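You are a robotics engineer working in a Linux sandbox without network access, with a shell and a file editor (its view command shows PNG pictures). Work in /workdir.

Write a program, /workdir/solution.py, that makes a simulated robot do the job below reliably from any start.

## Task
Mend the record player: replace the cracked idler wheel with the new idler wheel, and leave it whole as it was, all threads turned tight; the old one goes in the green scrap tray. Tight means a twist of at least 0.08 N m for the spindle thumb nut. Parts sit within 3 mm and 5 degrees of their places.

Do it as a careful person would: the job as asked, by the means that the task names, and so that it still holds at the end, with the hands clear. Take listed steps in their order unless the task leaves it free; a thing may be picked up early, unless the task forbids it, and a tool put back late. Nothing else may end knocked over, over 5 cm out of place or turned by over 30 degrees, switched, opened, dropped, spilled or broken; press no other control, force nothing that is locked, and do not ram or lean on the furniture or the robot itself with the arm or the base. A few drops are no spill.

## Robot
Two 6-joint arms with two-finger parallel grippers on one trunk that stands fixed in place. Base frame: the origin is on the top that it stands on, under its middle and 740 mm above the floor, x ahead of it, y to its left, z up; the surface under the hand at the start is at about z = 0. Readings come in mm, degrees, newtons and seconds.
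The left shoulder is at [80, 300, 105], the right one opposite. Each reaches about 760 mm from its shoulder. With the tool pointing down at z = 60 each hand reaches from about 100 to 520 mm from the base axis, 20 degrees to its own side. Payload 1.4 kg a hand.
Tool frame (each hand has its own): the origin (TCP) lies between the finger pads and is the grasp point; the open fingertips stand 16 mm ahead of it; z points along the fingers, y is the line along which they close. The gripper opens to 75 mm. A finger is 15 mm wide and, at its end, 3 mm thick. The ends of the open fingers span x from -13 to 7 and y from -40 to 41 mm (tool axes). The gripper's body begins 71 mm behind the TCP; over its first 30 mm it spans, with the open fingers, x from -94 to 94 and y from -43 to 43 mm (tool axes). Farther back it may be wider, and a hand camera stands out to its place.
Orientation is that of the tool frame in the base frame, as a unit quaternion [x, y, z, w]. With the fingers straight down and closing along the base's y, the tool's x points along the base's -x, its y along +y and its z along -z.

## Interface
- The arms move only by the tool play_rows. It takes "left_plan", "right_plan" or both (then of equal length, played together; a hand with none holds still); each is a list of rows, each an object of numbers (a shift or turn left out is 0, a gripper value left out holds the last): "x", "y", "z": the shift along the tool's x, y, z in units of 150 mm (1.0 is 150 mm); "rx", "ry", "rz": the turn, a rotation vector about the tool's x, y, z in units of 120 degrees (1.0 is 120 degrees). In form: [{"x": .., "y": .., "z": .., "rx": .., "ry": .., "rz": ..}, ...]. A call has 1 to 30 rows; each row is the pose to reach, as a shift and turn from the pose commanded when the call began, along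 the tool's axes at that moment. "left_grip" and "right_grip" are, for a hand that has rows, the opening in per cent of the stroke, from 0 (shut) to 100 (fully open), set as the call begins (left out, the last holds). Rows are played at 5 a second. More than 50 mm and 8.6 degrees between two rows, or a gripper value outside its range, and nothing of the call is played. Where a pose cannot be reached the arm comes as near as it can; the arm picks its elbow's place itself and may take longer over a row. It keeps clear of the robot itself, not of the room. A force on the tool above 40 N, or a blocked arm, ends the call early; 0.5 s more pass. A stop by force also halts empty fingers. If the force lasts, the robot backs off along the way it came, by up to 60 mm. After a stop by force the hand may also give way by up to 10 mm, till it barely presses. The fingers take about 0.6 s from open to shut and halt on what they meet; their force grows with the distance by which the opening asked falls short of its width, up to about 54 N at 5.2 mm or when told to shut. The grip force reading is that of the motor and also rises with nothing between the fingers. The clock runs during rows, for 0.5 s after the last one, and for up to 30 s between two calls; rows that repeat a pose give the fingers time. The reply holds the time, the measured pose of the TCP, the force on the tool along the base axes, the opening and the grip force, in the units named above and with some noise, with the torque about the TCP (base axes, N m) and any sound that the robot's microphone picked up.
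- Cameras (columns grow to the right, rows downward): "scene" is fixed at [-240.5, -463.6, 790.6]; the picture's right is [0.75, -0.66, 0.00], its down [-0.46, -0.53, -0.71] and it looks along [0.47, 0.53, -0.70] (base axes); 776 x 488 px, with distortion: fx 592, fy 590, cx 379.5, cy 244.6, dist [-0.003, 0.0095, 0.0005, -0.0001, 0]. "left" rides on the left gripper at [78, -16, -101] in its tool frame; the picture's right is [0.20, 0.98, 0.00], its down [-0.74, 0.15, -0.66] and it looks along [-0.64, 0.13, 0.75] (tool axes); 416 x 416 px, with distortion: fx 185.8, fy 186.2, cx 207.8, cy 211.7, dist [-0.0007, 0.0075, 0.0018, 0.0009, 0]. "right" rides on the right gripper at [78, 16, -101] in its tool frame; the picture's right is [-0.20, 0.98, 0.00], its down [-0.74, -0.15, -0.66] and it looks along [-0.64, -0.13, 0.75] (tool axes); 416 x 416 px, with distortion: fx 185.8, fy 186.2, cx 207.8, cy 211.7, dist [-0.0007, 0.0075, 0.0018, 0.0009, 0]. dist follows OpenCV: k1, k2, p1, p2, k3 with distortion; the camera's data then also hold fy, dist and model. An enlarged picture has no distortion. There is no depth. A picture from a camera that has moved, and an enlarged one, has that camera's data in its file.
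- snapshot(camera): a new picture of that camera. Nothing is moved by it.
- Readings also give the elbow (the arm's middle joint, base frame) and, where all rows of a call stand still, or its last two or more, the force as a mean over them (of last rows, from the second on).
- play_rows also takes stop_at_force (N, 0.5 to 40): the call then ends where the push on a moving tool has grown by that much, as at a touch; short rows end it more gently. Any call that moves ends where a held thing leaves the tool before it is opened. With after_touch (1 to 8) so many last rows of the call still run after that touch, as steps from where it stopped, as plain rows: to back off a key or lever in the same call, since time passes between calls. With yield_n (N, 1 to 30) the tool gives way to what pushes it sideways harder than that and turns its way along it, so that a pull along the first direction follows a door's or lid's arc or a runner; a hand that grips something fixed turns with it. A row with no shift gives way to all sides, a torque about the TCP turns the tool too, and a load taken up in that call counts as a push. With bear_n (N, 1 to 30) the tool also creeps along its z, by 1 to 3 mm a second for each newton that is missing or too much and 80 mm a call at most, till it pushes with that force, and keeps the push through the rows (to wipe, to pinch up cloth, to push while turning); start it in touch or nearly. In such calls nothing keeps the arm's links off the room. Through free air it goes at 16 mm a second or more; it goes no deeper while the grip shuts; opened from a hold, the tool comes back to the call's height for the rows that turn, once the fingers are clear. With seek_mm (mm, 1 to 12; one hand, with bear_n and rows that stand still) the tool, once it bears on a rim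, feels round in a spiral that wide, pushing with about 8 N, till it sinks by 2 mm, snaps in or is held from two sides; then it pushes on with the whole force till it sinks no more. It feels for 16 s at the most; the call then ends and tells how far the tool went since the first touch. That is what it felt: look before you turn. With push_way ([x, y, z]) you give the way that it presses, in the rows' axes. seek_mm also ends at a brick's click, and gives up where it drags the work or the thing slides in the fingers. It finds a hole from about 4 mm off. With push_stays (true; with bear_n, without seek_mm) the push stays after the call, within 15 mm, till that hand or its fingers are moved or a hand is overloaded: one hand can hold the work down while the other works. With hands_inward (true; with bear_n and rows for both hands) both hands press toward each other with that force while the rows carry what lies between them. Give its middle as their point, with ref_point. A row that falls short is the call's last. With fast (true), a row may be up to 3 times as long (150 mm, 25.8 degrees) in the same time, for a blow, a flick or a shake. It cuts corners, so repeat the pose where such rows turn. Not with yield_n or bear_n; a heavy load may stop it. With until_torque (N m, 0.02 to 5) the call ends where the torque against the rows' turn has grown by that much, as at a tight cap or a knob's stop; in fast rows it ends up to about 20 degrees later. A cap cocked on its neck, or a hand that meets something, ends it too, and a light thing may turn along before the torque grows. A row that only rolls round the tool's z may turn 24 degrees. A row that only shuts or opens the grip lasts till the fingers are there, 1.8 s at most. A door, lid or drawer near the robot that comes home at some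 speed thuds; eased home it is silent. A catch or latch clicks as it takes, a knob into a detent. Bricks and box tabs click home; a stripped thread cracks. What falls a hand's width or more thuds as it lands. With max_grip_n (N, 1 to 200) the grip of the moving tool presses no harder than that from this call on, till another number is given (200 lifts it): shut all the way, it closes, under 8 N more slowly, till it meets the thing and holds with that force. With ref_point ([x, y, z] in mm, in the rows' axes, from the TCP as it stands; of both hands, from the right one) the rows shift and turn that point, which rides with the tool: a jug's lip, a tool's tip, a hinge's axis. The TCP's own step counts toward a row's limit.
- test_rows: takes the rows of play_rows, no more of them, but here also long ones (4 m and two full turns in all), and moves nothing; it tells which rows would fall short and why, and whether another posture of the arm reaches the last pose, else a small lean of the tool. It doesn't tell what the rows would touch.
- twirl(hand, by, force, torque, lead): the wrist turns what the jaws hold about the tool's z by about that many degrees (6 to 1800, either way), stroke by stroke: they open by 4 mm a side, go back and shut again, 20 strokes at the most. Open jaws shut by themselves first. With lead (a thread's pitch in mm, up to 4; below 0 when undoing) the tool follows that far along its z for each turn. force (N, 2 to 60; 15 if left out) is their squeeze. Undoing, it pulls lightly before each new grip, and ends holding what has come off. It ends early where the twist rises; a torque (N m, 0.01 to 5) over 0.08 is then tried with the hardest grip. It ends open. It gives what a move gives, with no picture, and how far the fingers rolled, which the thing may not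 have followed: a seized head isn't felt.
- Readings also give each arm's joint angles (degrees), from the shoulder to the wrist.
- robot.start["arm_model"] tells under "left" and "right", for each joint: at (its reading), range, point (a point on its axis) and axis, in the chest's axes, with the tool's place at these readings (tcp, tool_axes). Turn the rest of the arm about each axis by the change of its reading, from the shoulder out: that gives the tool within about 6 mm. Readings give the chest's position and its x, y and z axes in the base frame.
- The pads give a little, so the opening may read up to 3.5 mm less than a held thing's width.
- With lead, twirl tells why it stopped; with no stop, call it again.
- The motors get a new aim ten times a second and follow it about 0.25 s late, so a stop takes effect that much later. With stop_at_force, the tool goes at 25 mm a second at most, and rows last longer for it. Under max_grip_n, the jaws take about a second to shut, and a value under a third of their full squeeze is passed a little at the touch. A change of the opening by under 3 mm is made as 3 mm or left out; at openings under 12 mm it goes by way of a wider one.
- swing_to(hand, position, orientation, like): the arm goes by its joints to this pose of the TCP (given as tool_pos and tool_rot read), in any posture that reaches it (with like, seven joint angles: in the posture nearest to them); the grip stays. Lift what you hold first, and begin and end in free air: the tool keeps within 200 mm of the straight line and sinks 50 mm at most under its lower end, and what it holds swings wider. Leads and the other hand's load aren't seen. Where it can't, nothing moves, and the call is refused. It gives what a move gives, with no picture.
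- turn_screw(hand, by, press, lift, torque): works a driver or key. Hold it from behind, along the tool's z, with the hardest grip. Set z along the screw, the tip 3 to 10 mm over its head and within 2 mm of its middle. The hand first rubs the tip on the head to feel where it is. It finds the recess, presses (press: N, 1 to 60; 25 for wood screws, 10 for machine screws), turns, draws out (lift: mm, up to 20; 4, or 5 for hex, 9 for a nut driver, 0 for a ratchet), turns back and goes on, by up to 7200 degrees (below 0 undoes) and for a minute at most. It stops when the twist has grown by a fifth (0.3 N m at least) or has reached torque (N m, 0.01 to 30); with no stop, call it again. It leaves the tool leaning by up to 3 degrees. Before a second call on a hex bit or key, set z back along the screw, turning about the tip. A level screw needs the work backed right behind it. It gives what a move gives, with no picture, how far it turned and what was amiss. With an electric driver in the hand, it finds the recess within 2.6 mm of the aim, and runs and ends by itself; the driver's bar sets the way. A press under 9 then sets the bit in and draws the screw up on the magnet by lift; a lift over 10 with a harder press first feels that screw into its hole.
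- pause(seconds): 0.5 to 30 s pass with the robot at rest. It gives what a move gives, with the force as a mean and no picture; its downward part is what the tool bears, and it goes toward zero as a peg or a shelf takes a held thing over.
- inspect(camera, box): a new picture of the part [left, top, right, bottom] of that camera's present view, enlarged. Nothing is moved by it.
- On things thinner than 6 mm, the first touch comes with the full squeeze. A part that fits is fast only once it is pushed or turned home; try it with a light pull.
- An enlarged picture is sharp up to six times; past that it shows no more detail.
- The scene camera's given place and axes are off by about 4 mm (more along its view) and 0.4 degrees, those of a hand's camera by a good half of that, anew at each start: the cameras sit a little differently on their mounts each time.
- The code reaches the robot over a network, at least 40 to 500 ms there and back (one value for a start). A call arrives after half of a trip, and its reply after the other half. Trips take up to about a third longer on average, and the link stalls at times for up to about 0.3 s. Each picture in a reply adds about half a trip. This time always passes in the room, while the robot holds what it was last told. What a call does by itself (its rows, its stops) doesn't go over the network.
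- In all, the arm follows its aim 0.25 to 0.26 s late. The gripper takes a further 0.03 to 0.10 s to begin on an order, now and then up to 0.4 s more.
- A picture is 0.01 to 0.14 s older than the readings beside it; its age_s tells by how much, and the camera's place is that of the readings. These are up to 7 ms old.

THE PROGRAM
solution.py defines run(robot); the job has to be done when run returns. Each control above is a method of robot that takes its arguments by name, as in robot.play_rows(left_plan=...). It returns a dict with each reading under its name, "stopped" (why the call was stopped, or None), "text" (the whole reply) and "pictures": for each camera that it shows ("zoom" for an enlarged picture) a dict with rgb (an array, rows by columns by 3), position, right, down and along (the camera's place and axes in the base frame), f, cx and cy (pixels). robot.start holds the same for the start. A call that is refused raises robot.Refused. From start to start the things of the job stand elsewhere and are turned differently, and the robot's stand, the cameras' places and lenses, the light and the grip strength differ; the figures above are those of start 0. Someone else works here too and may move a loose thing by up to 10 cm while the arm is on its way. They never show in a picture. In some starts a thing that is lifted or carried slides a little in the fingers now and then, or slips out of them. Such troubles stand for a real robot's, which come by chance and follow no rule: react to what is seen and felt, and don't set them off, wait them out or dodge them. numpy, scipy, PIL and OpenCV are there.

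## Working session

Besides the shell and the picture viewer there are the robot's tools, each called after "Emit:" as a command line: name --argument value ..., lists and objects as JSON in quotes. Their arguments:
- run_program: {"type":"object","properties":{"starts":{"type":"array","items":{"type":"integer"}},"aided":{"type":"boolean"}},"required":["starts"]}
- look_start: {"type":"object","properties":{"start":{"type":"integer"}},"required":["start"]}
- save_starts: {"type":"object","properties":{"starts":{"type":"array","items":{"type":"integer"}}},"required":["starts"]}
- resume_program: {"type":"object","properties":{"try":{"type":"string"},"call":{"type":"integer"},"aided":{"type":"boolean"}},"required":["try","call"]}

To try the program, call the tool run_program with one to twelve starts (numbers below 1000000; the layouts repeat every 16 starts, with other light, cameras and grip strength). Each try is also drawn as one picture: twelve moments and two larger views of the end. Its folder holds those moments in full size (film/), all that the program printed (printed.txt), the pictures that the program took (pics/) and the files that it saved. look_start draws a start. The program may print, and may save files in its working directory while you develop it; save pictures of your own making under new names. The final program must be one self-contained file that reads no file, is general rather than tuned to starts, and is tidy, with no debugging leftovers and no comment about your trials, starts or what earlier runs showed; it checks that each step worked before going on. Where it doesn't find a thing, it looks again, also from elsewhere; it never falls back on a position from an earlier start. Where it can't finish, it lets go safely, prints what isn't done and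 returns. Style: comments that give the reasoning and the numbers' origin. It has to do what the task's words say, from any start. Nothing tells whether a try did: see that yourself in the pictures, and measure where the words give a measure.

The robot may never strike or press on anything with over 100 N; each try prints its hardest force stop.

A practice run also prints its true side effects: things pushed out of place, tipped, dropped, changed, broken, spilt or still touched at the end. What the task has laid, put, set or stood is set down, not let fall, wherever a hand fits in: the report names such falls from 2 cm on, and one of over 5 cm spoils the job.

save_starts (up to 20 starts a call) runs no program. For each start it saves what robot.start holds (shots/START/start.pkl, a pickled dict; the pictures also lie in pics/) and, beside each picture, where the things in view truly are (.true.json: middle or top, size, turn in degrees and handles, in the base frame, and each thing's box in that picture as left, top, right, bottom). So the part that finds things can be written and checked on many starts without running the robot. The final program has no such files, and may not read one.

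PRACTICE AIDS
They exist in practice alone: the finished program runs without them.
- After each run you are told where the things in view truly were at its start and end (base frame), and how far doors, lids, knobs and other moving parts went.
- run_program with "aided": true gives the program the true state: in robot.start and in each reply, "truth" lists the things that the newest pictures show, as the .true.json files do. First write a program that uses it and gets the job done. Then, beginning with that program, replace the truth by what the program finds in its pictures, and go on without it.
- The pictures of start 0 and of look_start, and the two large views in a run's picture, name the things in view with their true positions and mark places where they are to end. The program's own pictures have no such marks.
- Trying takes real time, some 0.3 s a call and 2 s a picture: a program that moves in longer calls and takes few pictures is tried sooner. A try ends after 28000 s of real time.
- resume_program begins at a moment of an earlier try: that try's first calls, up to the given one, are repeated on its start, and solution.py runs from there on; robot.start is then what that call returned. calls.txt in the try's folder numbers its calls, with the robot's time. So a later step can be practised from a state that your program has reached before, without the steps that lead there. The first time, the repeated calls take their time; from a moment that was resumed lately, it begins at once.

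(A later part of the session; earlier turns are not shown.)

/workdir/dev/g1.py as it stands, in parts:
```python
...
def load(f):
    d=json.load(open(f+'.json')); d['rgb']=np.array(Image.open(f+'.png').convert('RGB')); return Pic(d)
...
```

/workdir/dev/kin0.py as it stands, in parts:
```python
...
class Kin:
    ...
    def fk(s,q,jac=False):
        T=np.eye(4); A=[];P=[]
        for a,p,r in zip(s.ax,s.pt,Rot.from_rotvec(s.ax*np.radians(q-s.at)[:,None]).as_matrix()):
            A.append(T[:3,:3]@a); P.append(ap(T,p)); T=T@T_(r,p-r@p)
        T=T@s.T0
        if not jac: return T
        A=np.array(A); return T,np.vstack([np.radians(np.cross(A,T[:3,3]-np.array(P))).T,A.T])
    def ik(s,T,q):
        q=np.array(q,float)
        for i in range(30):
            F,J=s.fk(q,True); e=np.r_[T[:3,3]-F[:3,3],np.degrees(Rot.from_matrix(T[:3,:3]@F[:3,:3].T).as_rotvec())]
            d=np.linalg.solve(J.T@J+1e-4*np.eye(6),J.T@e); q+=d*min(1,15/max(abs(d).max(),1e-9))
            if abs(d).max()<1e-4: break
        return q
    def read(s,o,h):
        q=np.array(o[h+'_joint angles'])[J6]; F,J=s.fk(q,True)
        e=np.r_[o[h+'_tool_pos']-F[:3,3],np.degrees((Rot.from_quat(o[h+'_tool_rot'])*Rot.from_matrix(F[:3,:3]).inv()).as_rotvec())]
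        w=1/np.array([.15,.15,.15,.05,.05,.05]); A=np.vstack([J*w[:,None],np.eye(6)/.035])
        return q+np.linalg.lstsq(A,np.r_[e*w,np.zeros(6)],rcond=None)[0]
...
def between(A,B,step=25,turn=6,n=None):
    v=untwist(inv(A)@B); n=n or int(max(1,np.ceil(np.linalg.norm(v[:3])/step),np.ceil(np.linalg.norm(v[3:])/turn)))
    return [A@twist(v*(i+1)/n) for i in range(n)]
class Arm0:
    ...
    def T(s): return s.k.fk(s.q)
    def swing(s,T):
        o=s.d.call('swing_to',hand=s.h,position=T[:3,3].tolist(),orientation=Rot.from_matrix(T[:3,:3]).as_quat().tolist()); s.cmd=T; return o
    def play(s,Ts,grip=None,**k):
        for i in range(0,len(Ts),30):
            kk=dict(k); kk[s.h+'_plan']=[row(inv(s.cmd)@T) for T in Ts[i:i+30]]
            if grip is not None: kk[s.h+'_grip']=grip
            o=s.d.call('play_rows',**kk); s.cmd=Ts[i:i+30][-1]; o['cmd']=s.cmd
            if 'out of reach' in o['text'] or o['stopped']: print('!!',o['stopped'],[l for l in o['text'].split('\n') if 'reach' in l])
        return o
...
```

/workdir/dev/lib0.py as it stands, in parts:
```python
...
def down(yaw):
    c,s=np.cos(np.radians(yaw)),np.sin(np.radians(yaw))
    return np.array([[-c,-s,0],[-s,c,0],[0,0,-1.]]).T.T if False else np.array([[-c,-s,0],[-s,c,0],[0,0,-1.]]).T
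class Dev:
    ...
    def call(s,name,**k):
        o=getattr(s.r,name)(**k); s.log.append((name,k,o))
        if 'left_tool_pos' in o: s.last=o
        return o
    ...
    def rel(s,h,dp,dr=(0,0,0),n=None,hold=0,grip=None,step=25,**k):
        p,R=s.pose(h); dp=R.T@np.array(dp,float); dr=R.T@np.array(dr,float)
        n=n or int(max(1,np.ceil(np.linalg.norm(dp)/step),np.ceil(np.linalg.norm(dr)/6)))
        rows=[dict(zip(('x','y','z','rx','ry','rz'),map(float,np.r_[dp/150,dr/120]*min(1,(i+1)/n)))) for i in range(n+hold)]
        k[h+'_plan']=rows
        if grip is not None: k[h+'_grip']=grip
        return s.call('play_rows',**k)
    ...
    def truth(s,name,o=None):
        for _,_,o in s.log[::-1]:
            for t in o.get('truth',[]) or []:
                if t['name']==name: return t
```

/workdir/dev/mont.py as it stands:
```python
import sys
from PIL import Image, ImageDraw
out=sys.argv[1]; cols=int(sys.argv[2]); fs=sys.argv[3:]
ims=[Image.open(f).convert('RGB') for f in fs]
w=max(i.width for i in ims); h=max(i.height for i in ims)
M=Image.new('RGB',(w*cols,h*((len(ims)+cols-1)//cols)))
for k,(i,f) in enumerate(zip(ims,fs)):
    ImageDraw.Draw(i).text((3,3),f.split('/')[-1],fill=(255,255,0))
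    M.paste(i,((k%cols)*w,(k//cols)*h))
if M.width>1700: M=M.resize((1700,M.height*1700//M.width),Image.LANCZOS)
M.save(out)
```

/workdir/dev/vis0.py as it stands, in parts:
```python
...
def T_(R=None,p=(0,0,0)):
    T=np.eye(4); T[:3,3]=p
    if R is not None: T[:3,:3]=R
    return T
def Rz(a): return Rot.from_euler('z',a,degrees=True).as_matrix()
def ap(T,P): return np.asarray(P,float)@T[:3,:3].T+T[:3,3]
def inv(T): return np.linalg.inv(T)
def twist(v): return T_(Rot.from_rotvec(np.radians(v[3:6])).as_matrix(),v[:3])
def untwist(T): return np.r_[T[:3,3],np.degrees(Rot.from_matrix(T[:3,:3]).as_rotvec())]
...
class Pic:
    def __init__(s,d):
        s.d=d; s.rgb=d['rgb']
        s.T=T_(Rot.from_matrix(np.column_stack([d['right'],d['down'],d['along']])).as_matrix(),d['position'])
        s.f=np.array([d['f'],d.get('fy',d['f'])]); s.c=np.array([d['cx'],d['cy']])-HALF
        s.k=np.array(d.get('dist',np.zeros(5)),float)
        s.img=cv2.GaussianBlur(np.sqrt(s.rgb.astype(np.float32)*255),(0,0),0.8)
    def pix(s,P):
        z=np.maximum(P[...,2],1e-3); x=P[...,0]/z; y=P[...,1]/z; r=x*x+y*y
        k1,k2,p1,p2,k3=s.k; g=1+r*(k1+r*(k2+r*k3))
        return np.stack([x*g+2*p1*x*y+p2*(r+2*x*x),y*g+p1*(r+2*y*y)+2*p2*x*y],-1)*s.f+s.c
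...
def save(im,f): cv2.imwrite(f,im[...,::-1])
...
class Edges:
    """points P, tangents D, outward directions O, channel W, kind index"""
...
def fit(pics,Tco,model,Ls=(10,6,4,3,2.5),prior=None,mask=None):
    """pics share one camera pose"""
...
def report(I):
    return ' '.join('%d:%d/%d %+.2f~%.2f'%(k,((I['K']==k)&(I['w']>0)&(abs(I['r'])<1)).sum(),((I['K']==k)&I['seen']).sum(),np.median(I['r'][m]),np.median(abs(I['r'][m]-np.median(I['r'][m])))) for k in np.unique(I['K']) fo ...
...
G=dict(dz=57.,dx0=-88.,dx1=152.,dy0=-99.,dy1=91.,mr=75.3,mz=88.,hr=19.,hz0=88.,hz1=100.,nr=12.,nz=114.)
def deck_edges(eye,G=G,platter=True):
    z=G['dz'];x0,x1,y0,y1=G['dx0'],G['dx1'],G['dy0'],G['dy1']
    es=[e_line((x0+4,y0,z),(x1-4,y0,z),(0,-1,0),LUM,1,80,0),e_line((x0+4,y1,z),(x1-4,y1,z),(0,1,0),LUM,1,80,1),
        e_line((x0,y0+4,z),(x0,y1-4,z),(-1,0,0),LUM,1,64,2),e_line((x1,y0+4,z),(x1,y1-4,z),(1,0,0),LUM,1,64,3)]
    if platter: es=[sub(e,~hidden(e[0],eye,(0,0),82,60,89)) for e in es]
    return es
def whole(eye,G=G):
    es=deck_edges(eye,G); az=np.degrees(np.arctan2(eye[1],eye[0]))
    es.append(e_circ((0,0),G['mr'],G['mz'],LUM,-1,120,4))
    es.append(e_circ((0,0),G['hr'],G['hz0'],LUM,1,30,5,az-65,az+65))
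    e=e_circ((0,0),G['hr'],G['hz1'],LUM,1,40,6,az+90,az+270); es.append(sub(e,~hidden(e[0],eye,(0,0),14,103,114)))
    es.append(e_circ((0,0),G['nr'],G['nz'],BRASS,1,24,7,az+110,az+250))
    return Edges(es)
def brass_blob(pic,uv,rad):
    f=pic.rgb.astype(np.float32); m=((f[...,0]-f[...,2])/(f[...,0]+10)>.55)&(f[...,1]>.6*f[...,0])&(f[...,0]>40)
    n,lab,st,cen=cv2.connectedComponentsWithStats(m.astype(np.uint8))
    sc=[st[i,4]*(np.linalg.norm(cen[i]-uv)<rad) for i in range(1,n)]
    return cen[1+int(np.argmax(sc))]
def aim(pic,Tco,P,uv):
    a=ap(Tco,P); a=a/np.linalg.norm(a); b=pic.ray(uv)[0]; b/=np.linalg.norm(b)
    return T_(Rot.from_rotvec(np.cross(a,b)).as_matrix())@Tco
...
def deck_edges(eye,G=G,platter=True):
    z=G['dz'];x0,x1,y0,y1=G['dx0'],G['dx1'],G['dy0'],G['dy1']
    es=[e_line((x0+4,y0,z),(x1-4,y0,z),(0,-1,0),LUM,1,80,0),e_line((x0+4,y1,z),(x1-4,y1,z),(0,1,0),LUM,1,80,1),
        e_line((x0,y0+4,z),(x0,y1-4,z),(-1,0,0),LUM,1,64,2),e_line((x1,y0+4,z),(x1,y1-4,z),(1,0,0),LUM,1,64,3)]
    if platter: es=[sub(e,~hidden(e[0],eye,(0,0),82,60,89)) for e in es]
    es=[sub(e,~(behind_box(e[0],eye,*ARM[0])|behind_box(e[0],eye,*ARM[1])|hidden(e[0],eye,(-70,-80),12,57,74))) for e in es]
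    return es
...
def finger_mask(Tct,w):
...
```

View /tmp/a.png

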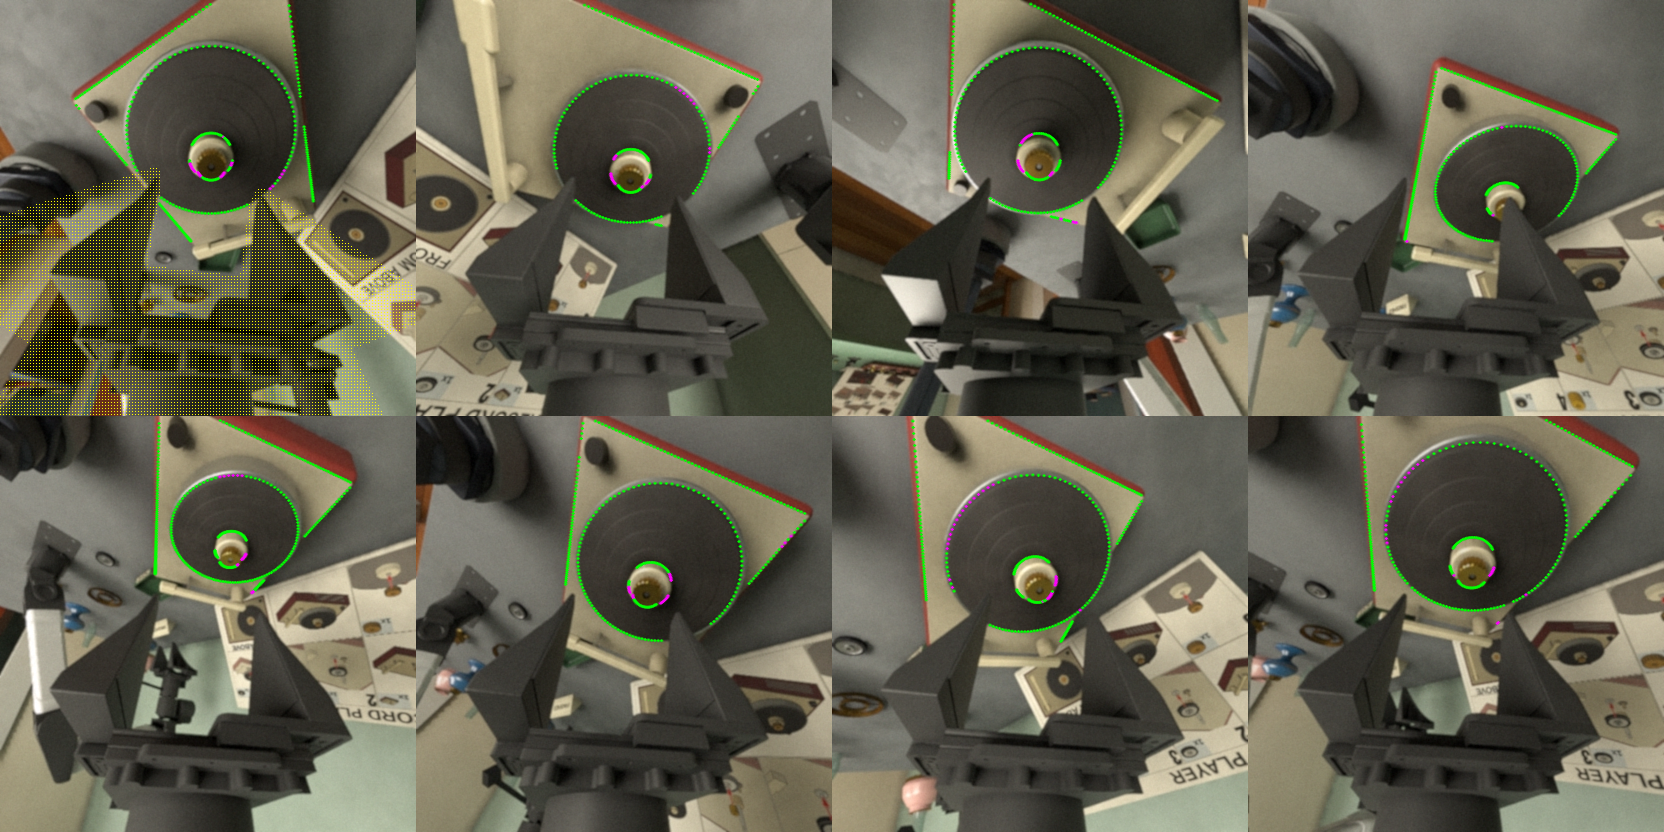

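```bash
cd /workdir; sed -i 's/np.sqrt(s.rgb.astype(np.float32)\*255)/s.rgb.astype(np.float32)/' dev/vis0.py; cat > dev/g4.py <<'E'
exec(open('dev/lib0.py').read()+open('dev/vis0.py').read()+open('dev/kin0.py').read())
from scipy.optimize import least_squares
out=pickle.load(open('/tmp/views.pkl','rb'))
views=[[Pic(v[0].d),*v[1:],s] for s in out for v in out[s][2]]
free=['dz','dx0','dy0','dy1','mr','hr','hz0','hz1','nr']
for it in range(4):
    Hs=0;gs=0
    for v in views:
        p=v[0]; v[3],I=fit([p],v[3],lambda e:whole(e,G),Ls=(3,2.5,2.5),mask=finger_mask(v[2],75)); v[4]=I
        E=I['E'];o=I['obs'][0];Tco=v[3]
        def res(T,P): return ((p.pix(ap(T,P))-o[0])*o[1]).sum(1)
        r=res(Tco,E.P); Jp=np.stack([(res(Tco@twist(np.eye(6)[k]*.01),E.P)-r)/.01 for k in range(6)],1)
        K=E.K; Z=np.array([0,0,1.])
        dP=dict(dz=(K<4)[:,None]*Z,dx0=(K==2)[:,None]*np.array([1,0,0.]),dy0=(K==0)[:,None]*np.array([0,1,0.]),dy1=(K==1)[:,None]*np.array([0,1,0.]),mr=(K==4)[:,None]*E.O,hr=((K==5)|(K==6))[:,None]*E.O,hz0=(K==5)[:,None]*Z,hz1=(K==6)[:,None]*Z,nr=(K==7)[:,None]*E.O)
        Jg=np.stack([(res(Tco,E.P+.01*dP[f])-r)/.01 for f in free],1)
        w=I['w']/(1+(r/.7)**2)**2
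        A=Jp.T@(Jp*w[:,None]);B=Jp.T@(Jg*w[:,None])
        Hs=Hs+Jg.T@(Jg*w[:,None])-B.T@np.linalg.solve(A,B); gs=gs+Jg.T@(w*r)-B.T@np.linalg.solve(A,Jp.T@(w*r))
    pr=np.eye(len(free))*.1; pr[4,4]=1e6; pr[0,0]=0
    dlt=-np.linalg.solve(Hs+pr,gs)
    for f,x in zip(free,dlt): G[f]+=x
    print({k:round(float(x),2) for k,x in G.items()})
for v in views:
    p,q,Tct,Tco,I,e,s=v; Tp,k,_=out[s]
    dq=k.ik(Tp@inv(Tco)@Tct,q)-q
    if s!=0: print(s,q.round(0),'dq',dq,'e',e)
pickle.dump((views,out,G),open('/tmp/views2.pkl','wb'))
E
python3 dev/g4.py
```

```text
{'dz': 57.51, 'dx0': -87.92, 'dx1': 152.0, 'dy0': -98.78, 'dy1': 91.25, 'mr': 75.3, 'mz': 88.0, 'hr': 19.13, 'hz0': 88.65, 'hz1': 101.82, 'nr': 12.27, 'nz': 114.0}
{'dz': 57.64, 'dx0': -87.91, 'dx1': 152.0, 'dy0': -98.72, 'dy1': 91.38, 'mr': 75.3, 'mz': 88.0, 'hr': 19.17, 'hz0': 88.88, 'hz1': 102.09, 'nr': 12.39, 'nz': 114.0}
{'dz': 57.69, 'dx0': -87.91, 'dx1': 152.0, 'dy0': -98.7, 'dy1': 91.43, 'mr': 75.3, 'mz': 88.0, 'hr': 19.18, 'hz0': 88.94, 'hz1': 102.18, 'nr': 12.44, 'nz': 114.0}
{'dz': 57.7, 'dx0': -87.91, 'dx1': 152.0, 'dy0': -98.7, 'dy1': 91.45, 'mr': 75.3, 'mz': 88.0, 'hr': 19.18, 'hz0': 88.96, 'hz1': 102.21, 'nr': 12.46, 'nz': 114.0}
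9 [53.  9. 88. 87. 89. -1.] dq [ 0.92 -1.3   1.92 -2.14 -0.86  1.34] e [ 0.41  0.88 -0.99  0.44 -0.7  -0.73]
9 [50.  7. 90. 82. 90. 10.] dq [ 1.25 -1.33  1.82 -1.83 -1.01  1.12] e None
9 [49.  7. 89. 81. 91.  7.] dq [ 1.31 -1.54  1.96 -1.82 -0.87  1.23] e [-0.52  0.67 -0.8  -0.75  0.48 -0.52]
9 [50.  6. 91. 87. 93. -1.] dq [ 0.96 -1.31  1.78 -1.9  -1.09  1.41] e None
9 [56.  6. 90. 81. 91.  9.] dq [ 1.04 -1.12  1.79 -1.82 -0.72  1.3 ] e [ 0.32  0.86 -1.07 -0.52 -0.8   0.25]
9 [54.  6. 90. 81. 88. -1.] dq [ 1.36 -1.03  1.57 -1.67 -0.69  1.31] e None
9 [57.  6. 89. 81. 88.  6.] dq [ 1.11 -1.12  1.69 -1.72 -0.8   1.33] e [ 0.34  0.96 -1.24 -0.34  0.5   0.27]
9 [49.  6. 89. 83. 88.  1.] dq [ 1.33 -1.35  1.77 -1.82 -0.71  1.28] e None
9 [53.  8. 89. 86. 90. -7.] dq [ 0.83 -1.26  1.84 -1.96 -1.1   1.29] e [ 0.29  0.92 -0.7   0.57  0.43 -0.76]
9 [54.  8. 90. 82. 89.  9.] dq [ 1.04 -1.2   1.82 -1.88 -0.77  1.29] e None
9 [55.  7. 88. 87. 86. -4.] dq [ 1.05 -1.06  1.75 -2.03 -0.75  1.49] e [ 0.43 -0.83 -0.93  0.45 -0.78 -0.66]
9 [49.  6. 89. 83. 93.  3.] dq [ 1.3  -1.41  1.86 -1.73 -1.    1.16] e None
9 [47.  5. 91. 83. 91. 38.] dq [ 1.31 -1.3   1.66 -1.93 -0.86  1.27] e [-0.46 -0.95  0.53  0.44 -0.69  0.64]
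9 [ 58.   6.  91.  83.  91. -38.] dq [ 1.16 -1.56  2.05 -2.   -0.42  1.52] e [ 0.38 -1.    0.64  0.17 -0.58 -0.86]
9 [43. -1. 98. 83. 91. 80.] dq [ 1.31 -0.98  1.05 -1.66 -0.93  1.23] e [-0.5  -0.82  0.54  0.12 -0.56  0.79]
9 [ 62.  -1.  98.  83.  90. -80.] dq [ 1.09 -1.5   1.89 -1.92 -0.51  1.57] e [ 0.19 -0.76  0.41  0.1  -0.46 -0.59]
9 [63.  1. 96. 83. 90.  9.] dq [ 1.16 -0.79  1.21 -1.42 -1.41  1.09] e [-0.48 -0.77  0.41  0.08 -0.39  0.86]
9 [47. 12. 86. 82. 90. -5.] dq [ 1.13 -1.73  2.28 -2.08 -0.67  1.14] e [-0.22  1.04 -1.36  0.04 -0.46 -0.46]
9 [ 43.  -4. 100.  83.  90.  -9.] dq [ 0.91 -1.41  1.57 -1.53 -1.1   0.88] e [-0.45 -0.53  0.57  0.41 -0.49 -0.51]
9 [59. 19. 77. 84. 90.  6.] dq [ 0.92 -1.53  2.52 -2.55 -0.68  1.23] e [ 0.32  1.22 -1.67  1.01 -0.4   0.71]
9 [ 56. -24. 101.  77.  91.   3.] dq [ 2.23 -1.02  0.81 -0.97 -0.39  1.74] e [-0.7   0.09  0.43 -0.02  0.36 -0.65]
9 [45.  8. 90. 84. 76. -8.] dq [ 1.2  -1.62  1.97 -2.22 -0.64  1.29] e [-0.37  0.62 -1.03  0.73 -0.76 -0.48]
9 [ 60.   7.  90.  84. 104.   8.] dq [ 1.04 -1.09  1.84 -1.75 -1.24  1.38] e [ 0.26  0.95 -1.03  0.64  1.04  0.79]
9 [ 53.  -6. 102.  70.  91.   1.] dq [ 1.55 -1.12  1.32 -1.26 -0.45  1.28] e [-0.67 -0.45  0.58 -0.78 -1.   -0.66]
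9 [53.  6. 96. 79. 91.  0.] dq [ 1.27 -1.23  1.8  -1.87 -0.78  1.31] e [-0.56  0.91 -1.37  0.69 -0.82 -0.5 ]
15 [51. 13. 83. 86. 88. -2.] dq [-2.16  2.23 -1.54  2.64  0.54 -2.9 ] e [ 0.51  0.89 -1.01  0.56 -0.62 -0.41]
15 [48. 11. 85. 83. 90. 10.] dq [-1.87  2.54 -1.76  2.85  0.09 -3.16] e None
15 [47. 11. 84. 82. 91.  7.] dq [-1.68  2.57 -2.02  3.17  0.06 -2.77] e [-0.26  0.83 -0.74 -0.82  0.78 -0.51]
15 [48. 10. 86. 87. 93. -1.] dq [-2.17  2.41 -1.64  2.48  0.34 -2.95] e None
15 [55. 11. 84. 82. 91.  9.] dq [-2.41  2.19 -1.44  2.97  0.33 -3.36] e [ 0.31  0.66 -0.8  -0.61 -0.77  0.33]
15 [52. 10. 84. 82. 88. -2.] dq [-1.81  2.41 -1.51  2.75  0.38 -3.05] e None
15 [55. 11. 83. 82. 88.  5.] dq [-2.38  2.09 -1.16  2.85  0.09 -3.38] e [ 0.35  0.25 -0.95 -0.32  0.55  0.69]
15 [47. 10. 84. 84. 88.  1.] dq [-1.69  2.44 -1.66  2.7   0.34 -2.93] e None
15 [51. 12. 84. 86. 90. -7.] dq [-2.06  2.14 -1.46  2.5   0.3  -2.82] e [ 0.25  0.69 -0.79  0.63  0.55 -0.84]
15 [52. 12. 85. 83. 89.  9.] dq [-2.32  2.36 -1.52  2.86  0.39 -3.26] e None
15 [53. 12. 83. 87. 86. -4.] dq [-2.13  2.32 -1.37  2.64  0.61 -2.9 ] e [ 0.44 -1.24 -0.79  0.42 -0.95 -0.56]
15 [48. 10. 85. 84. 93.  2.] dq [-1.8   2.44 -1.69  2.8   0.08 -3.13] e None
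15 [46. 10. 87. 84. 91. 39.] dq [-1.98  2.31 -1.54  2.6   0.49 -3.39] e [-0.5  -0.99  0.37  0.25 -0.72  0.64]
15 [ 56.  10.  87.  84.  91. -38.] dq [-1.83  2.06 -1.06  2.64  0.75 -2.58] e [ 0.22 -0.89  0.61 -0.05 -0.59 -0.96]
15 [42.  3. 94. 84. 91. 80.] dq [-2.51  1.89 -0.74  2.33  0.04 -3.73] e [-0.29 -1.15  0.82 -0.68 -0.7   0.77]
```

```bash
cd /workdir; cat >> dev/kin0.py <<'E'
_log=open('log.txt','w') if __name__!='__main__' else None
def say(*a):
    if _log: print(*a,file=_log,flush=True)
    else: print(*a)
print_=print
BAND=np.array([.35,.9,.8,.55,.65,.55]); BIAS=np.array([0,-.1,-.2,0,0,0])
G.update(dz=57.7,dy0=-98.8,dy1=91.3,hr=19.1,hz0=88.5,hz1=101.5,nr=12.3)
class Arm1(Arm0):
    dq=np.zeros(6); mount=np.eye(4)
    def true(s): return s.k.fk(s.q+s.dq)
    def qfor(s,T): return s.k.ik(T,s.q+s.dq)-s.dq
    def glide(s,T,step=20,turn=6,hold=0,**k):
        q=s.q; e=s.k.ik(s.cmd,q)-q; Ts=[]
        qs=[s.qfor(X) for X in between(s.true(),T,step,turn)]
        for qn in qs:
            dd=qn-q; m=np.abs(dd)>.08
            e=np.where(m,BIAS+BAND*np.sign(dd),e); q=np.where(m,qn,q)
            qc=qn+e; qc[3]=min(qc[3],87.9); Ts.append(s.k.fk(qc))
        return s.play(Ts+Ts[-1:]*hold,**k)
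    def settle(s,T,n=6,tol=.7):
        qd=s.qfor(T)
        for i in range(n):
            v=untwist(inv(T)@s.true()); say('   settle',v,'dq',qd-s.q)
            if np.linalg.norm(v[:2])<tol and abs(v[2])<1 and np.linalg.norm(v[3:5])<.7: break
            q=s.q; qc=s.k.ik(s.cmd,q); e=qc-q-BIAS; err=qd-q
            same=e*np.sign(err)>.6*BAND
            qc=np.where(np.abs(err)<.1,qc,np.where(same,qc+err*.8,qd+BIAS+BAND*np.sign(err)*.9))
            qc[3]=min(qc[3],87.9); s.play([s.k.fk(qc)]*2)
    def look(s,Tp,model,Ls=(6,4,3,2.5),blob=False):
        o=s.d.call('inspect',camera=s.h,box=[0,0,416,416]); p=Pic(o['pictures']['zoom']); Tct=inv(p.T)@s.T
        Tco=Tct@inv(s.true())@Tp
        if blob: Tco=aim(p,Tco,(0,0,110),brass_blob(p,p.pix(ap(Tco,(0,0,110))),50)); Ls=(14,10)+Ls
        Tco,I=fit([p],Tco,model,Ls=Ls,mask=finger_mask(Tct,s.d.last[s.h+'_gripper_width']))
        Tt=Tp@inv(Tco)@Tct; say('look',untwist(inv(s.true())@Tt),report(I)); s.dq=s.k.ik(Tt,s.q)-s.q; o['Tco']=Tco
        return o
    def zoom(s,P,mm=40):
        p=Pic(s.d.r.start['pictures'][s.h]); Tct=inv(p.T)@s.k.fk(s.k.read(s.d.r.start,s.h))
        Pc=ap(Tct@inv(s.true()),P); u=p.pix(Pc); r=mm*186/Pc[2]
        return s.d.call('inspect',camera=s.h,box=np.clip([u[0]-r,u[1]-r,u[0]+r,u[1]+r],0,416).tolist())
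    def scene(s,P,mm=60):
        p=Pic(s.d.r.start['pictures']['scene']); Pc=ap(inv(p.T),P); u=p.pix(Pc); r=mm*p.f[0]/Pc[2]
        return s.d.call('inspect',camera='scene',box=[u[0]-r*1.6,u[1]-r,u[0]+r*1.6,u[1]+r])
    def st(s,tag=''):
        l=s.d.last;h=s.h; T=s.true()
        say(len(s.d.log)-1,tag,'t',l['time_s'],T[:3,3],'tilt',T[:2,2]*57.3,'F',l[h+'_wrist_force'],'T',l[h+'_wrist_torque'],'w',l[h+'_gripper_width'],l[h+'_grip_force'],l['stopped'],[x for x in l['text'].split('\n') if not x.startswith(('left_','right_','chest','time_s','left joints','right joints'))])
def no_nut(eye):
    E=whole(eye); m=E.K!=7; return Edges([(E.P[m],E.D[m],E.O[m],E.W[m],E.S[m],E.K[m])])
def bare(eye): return Edges(deck_edges(eye,G,False))
E
cat > dev/e3.py <<'E'
def run(robot):
  d=Dev(robot); h='left'; a=Arm1(d,h)
  try:
    t=d.truth('spindle thumb nut'); c=np.array(t['centre']); Tp=T_(Rz(t['yaw']),(c[0],c[1],0))
    a.swing(T_(down(0),(280,295,160)))
    yaw=np.degrees(np.arctan2(c[1]-300,c[0]-60)); R=down(yaw)
    at=lambda z,xy=c,R=R: T_(R,(xy[0],xy[1],z))
    a.glide(at(160),hold=1); a.look(Tp,whole,blob=True)
    a.glide(at(140),hold=1,grip=60); a.look(Tp,whole); a.settle(at(140))
    a.glide(at(121),step=5,hold=1); a.look(Tp,whole); a.settle(at(121)); a.look(Tp,whole); a.st('at nut')
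    a.zoom([c[0],c[1],110]); a.scene([c[0],c[1],110])
    a.play([a.cmd]*2,grip=0,max_grip_n=25); a.st('shut'); a.look(Tp,whole)
    a.zoom([c[0],c[1],110]); a.scene([c[0],c[1],110])
    for i in range(4):
        o=d.call('twirl',hand=h,by=-1800,force=25,lead=-1); a.st('twirl'); a.zoom([c[0],c[1],110]); a.scene([c[0],c[1],110])
        say(d.truth('spindle thumb nut'))
        if d.last['left_grip_force']>5: break
    d.rel(h,(0,0,25),step=8); a.st('lift'); a.zoom([c[0],c[1],125]); a.scene([c[0],c[1],120]); say(d.truth('spindle thumb nut'))
  finally: d.save()
E
cat > dev/b.sh <<'E'
cd /workdir; cat dev/lib0.py dev/vis0.py dev/kin0.py dev/$1.py > solution.py; python3 -m py_compile solution.py; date
E
sh dev/b.sh e3
```

```text
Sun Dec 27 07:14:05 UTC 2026
```

Emit:
run_program --starts '[0]' --aided true

```text
start 0: the program ran to its end; ended at 60 s after 26 calls; force stops 0; side effects: rp nut is still touched; picture: runs/005_start0/film.png
truly, at the start (base frame, mm): portable record player middle [259.0, 67.0, 56.0], turned -96.0 degrees; new idler wheel middle [135.0, -215.0, 5.0], turned -92.0 degrees; turntable platter middle [266.0, 98.0, 82.0], turned -96.0 degrees; spindle thumb nut middle [266.0, 98.0, 108.0], turned -96.0 degrees; scrap top [263.0, -175.0, 4.0], turned -90.0 degrees; tent card middle [428.0, -400.0, 25.0], turned -90.0 degrees; green scrap tray middle [263.0, -175.0, 11.0], turned -90.0 degrees; finished oil lamp middle [448.0, -520.0, 111.0], turned -120.0 degrees; shade ring middle [208.0, -390.0, 5.0], turned -70.0 degrees; leaflet middle [521.0, 51.0, 133.0], turned -92.0 degrees
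truly, at the end (base frame, mm): portable record player middle [259.0, 67.0, 56.0], turned -96.0 degrees; new idler wheel middle [135.0, -215.0, 5.0], turned -92.0 degrees; turntable platter middle [266.0, 98.0, 82.0], turned 8.0 degrees; spindle thumb nut middle [266.0, 98.0, 108.0], turned -97.0 degrees; scrap top [263.0, -175.0, 4.0], turned -90.0 degrees; tent card middle [428.0, -400.0, 25.0], turned -90.0 degrees; green scrap tray middle [263.0, -175.0, 11.0], turned -90.0 degrees; finished oil lamp middle [448.0, -520.0, 111.0], turned -120.0 degrees; shade ring middle [208.0, -390.0, 5.0], turned -70.0 degrees; leaflet middle [521.0, 51.0, 133.0], turned -92.0 degrees
```

```bash
cd /workdir; d=$(ls -d runs/* | tail -1); cat $d/log.txt; ls $d/pics | grep png | tr '\n' ' '
```

```text
look [ 0.77 -0.41 -2.08 -3.33 -1.09 -1.91] 0:60/60 +0.02~0.03 1:28/29 +0.02~0.12 2:37/37 +0.02~0.02 4:107/107 -0.01~0.14 5:27/30 +0.06~0.03 6:19/19 -0.22~0.08 7:22/24 -0.18~0.20
look [ 0.54 -0.02 -0.07 -0.21  0.04  0.3 ] 0:61/61 -0.02~0.05 1:21/21 +0.04~0.16 2:36/36 +0.06~0.06 4:90/92 -0.00~0.14 5:27/30 +0.04~0.06 6:17/17 -0.30~0.05 7:22/24 -0.24~0.24
   settle [ 0.04  1.22  1.75 -0.22  0.2   0.07] dq [ 0.09 -0.15 -0.25  0.2  -0.22  0.16]
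   settle [-0.06  0.06  1.36  0.03  0.05 -0.2 ] dq [ 0.05 -0.04 -0.27  0.26  0.03 -0.14]
   settle [-1.13  0.2  -0.84  0.03 -0.21 -0.21] dq [ 0.08 -0.07  0.32 -0.03  0.03 -0.13]
   settle [-0.17  0.46 -0.9  -0.   -0.02 -0.1 ] dq [ 0.09 -0.04  0.26 -0.2  -0.   -0.01]
look [ 0.08  1.71  0.6   0.01  0.15 -0.3 ] 0:58/58 -0.00~0.04 1:18/18 +0.06~0.19 2:32/32 +0.06~0.07 4:84/87 -0.04~0.14 5:28/30 +0.13~0.05 6:15/15 -0.07~0.10 7:24/24 -0.03~0.08
   settle [ 0.47  0.94  1.11  0.04  0.23 -0.09] dq [ 0.19 -0.12 -0.15  0.03  0.04  0.1 ]
   settle [-1.62 -0.54 -0.61  0.1  -0.25  0.2 ] dq [-0.07 -0.13  0.34  0.04  0.1   0.13]
   settle [-1.9  -0.72 -0.54  0.05 -0.33  0.11] dq [-0.11 -0.11  0.32  0.13  0.05 -0.01]
   settle [ 0.25  0.42  0.84  0.01  0.19 -0.4 ] dq [ 0.13 -0.12 -0.07  0.    0.01 -0.27]
look [-0.71 -0.81  0.43  0.01 -0.18  0.29] 0:60/60 -0.00~0.05 1:18/18 +0.08~0.16 2:32/32 +0.07~0.06 4:84/86 -0.03~0.15 5:29/30 +0.13~0.04 6:12/15 -0.05~0.15 7:24/24 -0.06~0.08
14 at nut t 15.0 [266.06  97.4  119.73] tilt [-0.03 -0.  ] F [2.2, -2.6, 0.4] T [-0.03, -0.03, -0.02] w 44.9 0.0 None []
17 shut t 17.6 [267.16  98.98 119.96] tilt [0.38 0.34] F [2.0, -2.8, 0.7] T [0.03, -0.07, -0.02] w 36.5 21.2 None []
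look [ 0.23  0.58 -0.25  0.36  0.14 -0.02] 0:56/56 +0.08~0.07 1:14/14 +0.28~0.10 2:32/32 -0.07~0.10 4:83/85 -0.09~0.10 5:29/30 +0.14~0.05 6:0/2 +1.26~0.20 7:21/24 -0.16~0.37
21 twirl t 56.8 [264.66 100.87 125.35] tilt [-0.11 -1.3 ] F [1.2, -0.4, 2.2] T [0.05, 0.09, 0.06] w 22.5 20.4 the grip shut on nothing ['fingers rolled: -100.0', 'strokes: 2', 'stopped: the grip shut on nothing']
{'name': 'spindle thumb nut', 'centre': [266.0, 98.0, 108.0], 'size': [25.0, 25.0, 11.0], 'yaw': -97.0, 'tilt': 0, 'foot_top_z': [103.0, 114.0]}
24 lift t 59.2 [263.98 101.5  129.43] tilt [-1.27 -0.18] F [-1.4, 3.5, -14.7] T [-0.04, -0.08, 0.05] w 22.7 22.1 None []
{'name': 'spindle thumb nut', 'centre': [266.0, 98.0, 108.0], 'size': [25.0, 25.0, 11.0], 'yaw': -97.0, 'tilt': 0, 'foot_top_z': [103.0, 114.0]}
000_left.png 000_right.png 000_scene.png 003_zoom.png 006_zoom.png 012_zoom.png 016_zoom.png 017_zoom.png 018_zoom.png 021_zoom.png 022_zoom.png 023_zoom.png 026_zoom.png 027_zoom.png 029_zoom.png 030_zoom.png 
```

```bash
cd /workdir/runs/005_start0/pics; python3 /workdir/dev/mont.py /tmp/a.png 4 017_zoom.png 022_zoom.png 026_zoom.png 029_zoom.png;  python3 /workdir/dev/mont.py /tmp/b.png 2 018_zoom.png 023_zoom.png 027_zoom.png 030_zoom.png
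```

```text
(no output)
```

View /tmp/a.png

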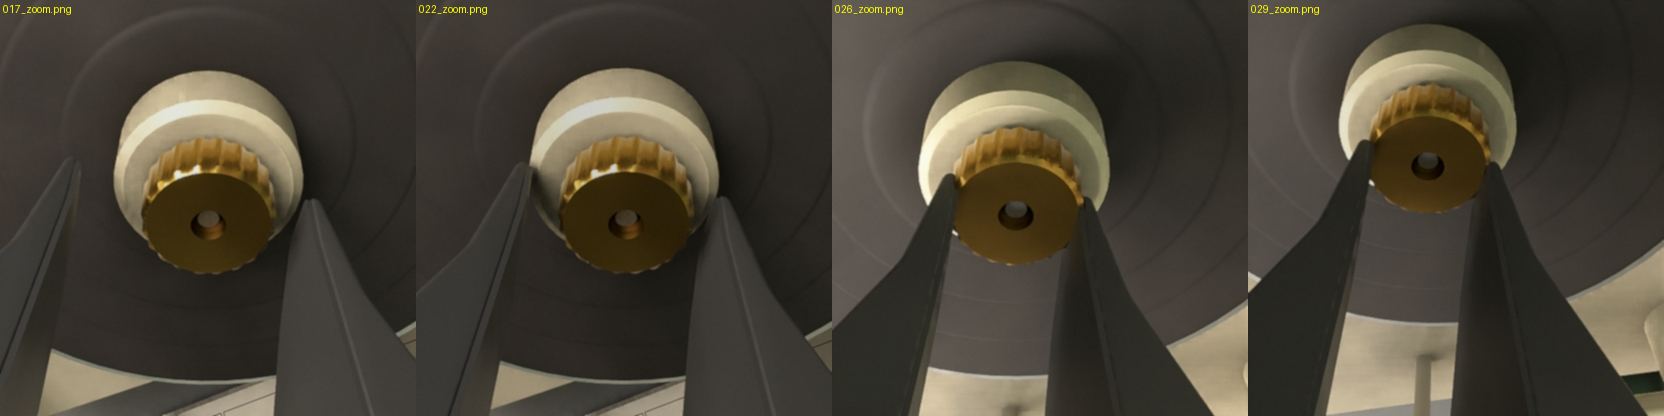

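View /tmp/b.png

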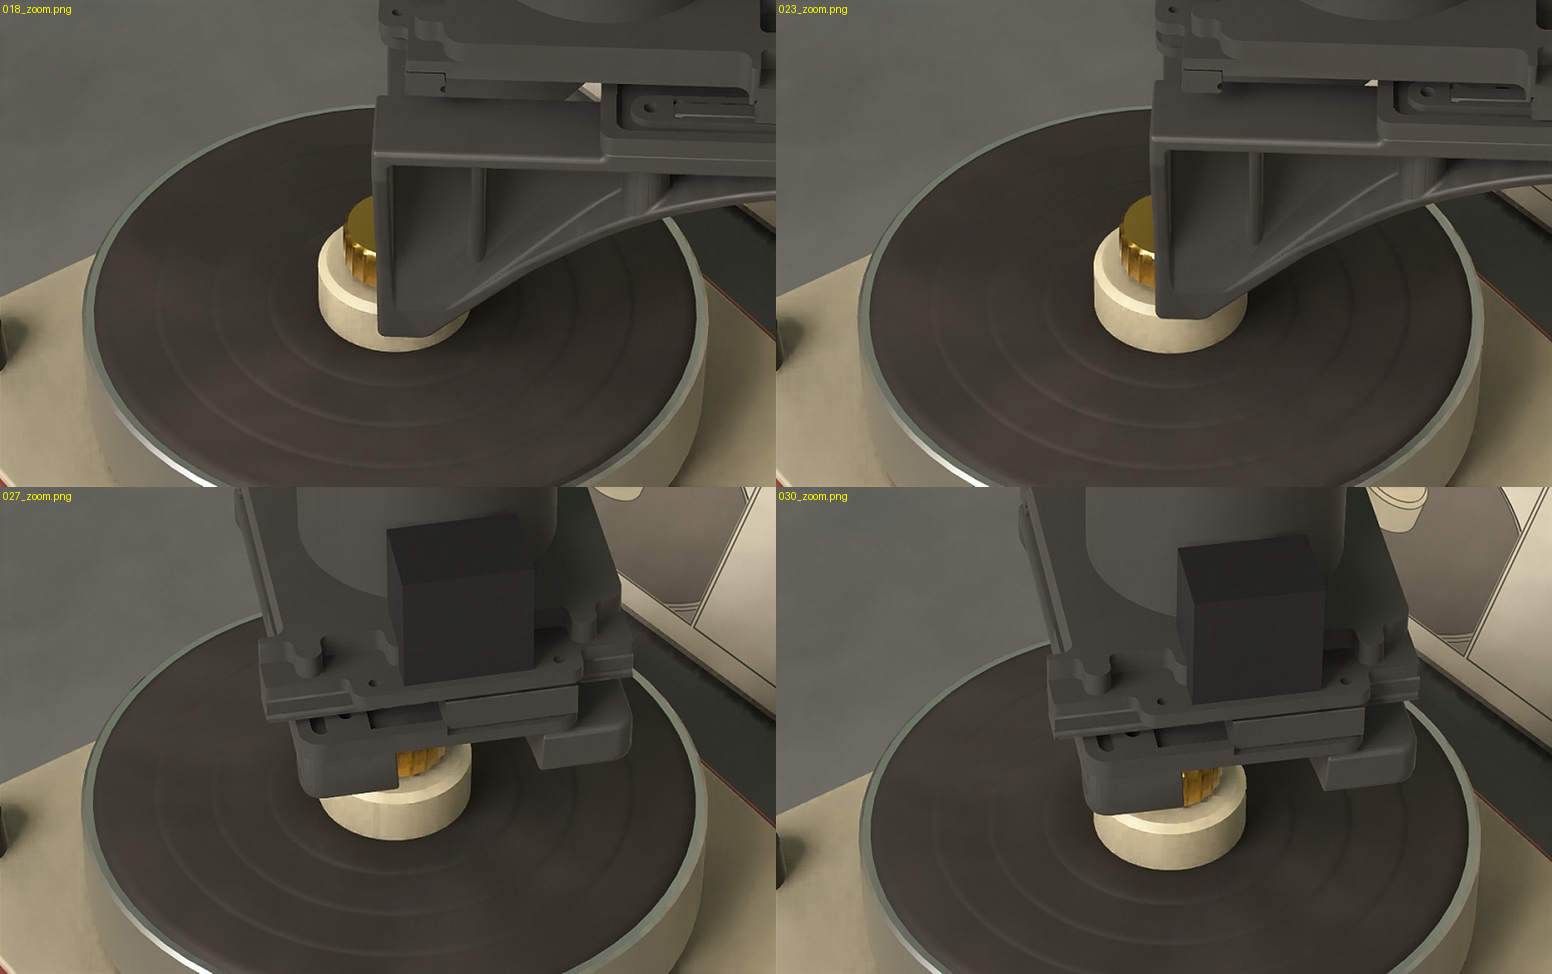

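```bash
cd /workdir
cat > dev/e4.py <<'E'
def run(robot):
  d=Dev(robot)
  A={h:Arm1(d,h) for h in ('left','right')}
  A['left'].swing(T_(down(0),(230,320,70))); A['right'].swing(T_(down(0),(300,-290,90)))
  for g in (100,55,20):
    d.call('play_rows',left_plan=[{}]*3,right_plan=[{}]*3,left_grip=g,right_grip=g)
    for h in A: d.call('inspect',camera=h,box=[133,150,283,300])
  d.save()
E
sh dev/b.sh e4
```

```text
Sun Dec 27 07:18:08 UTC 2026
```

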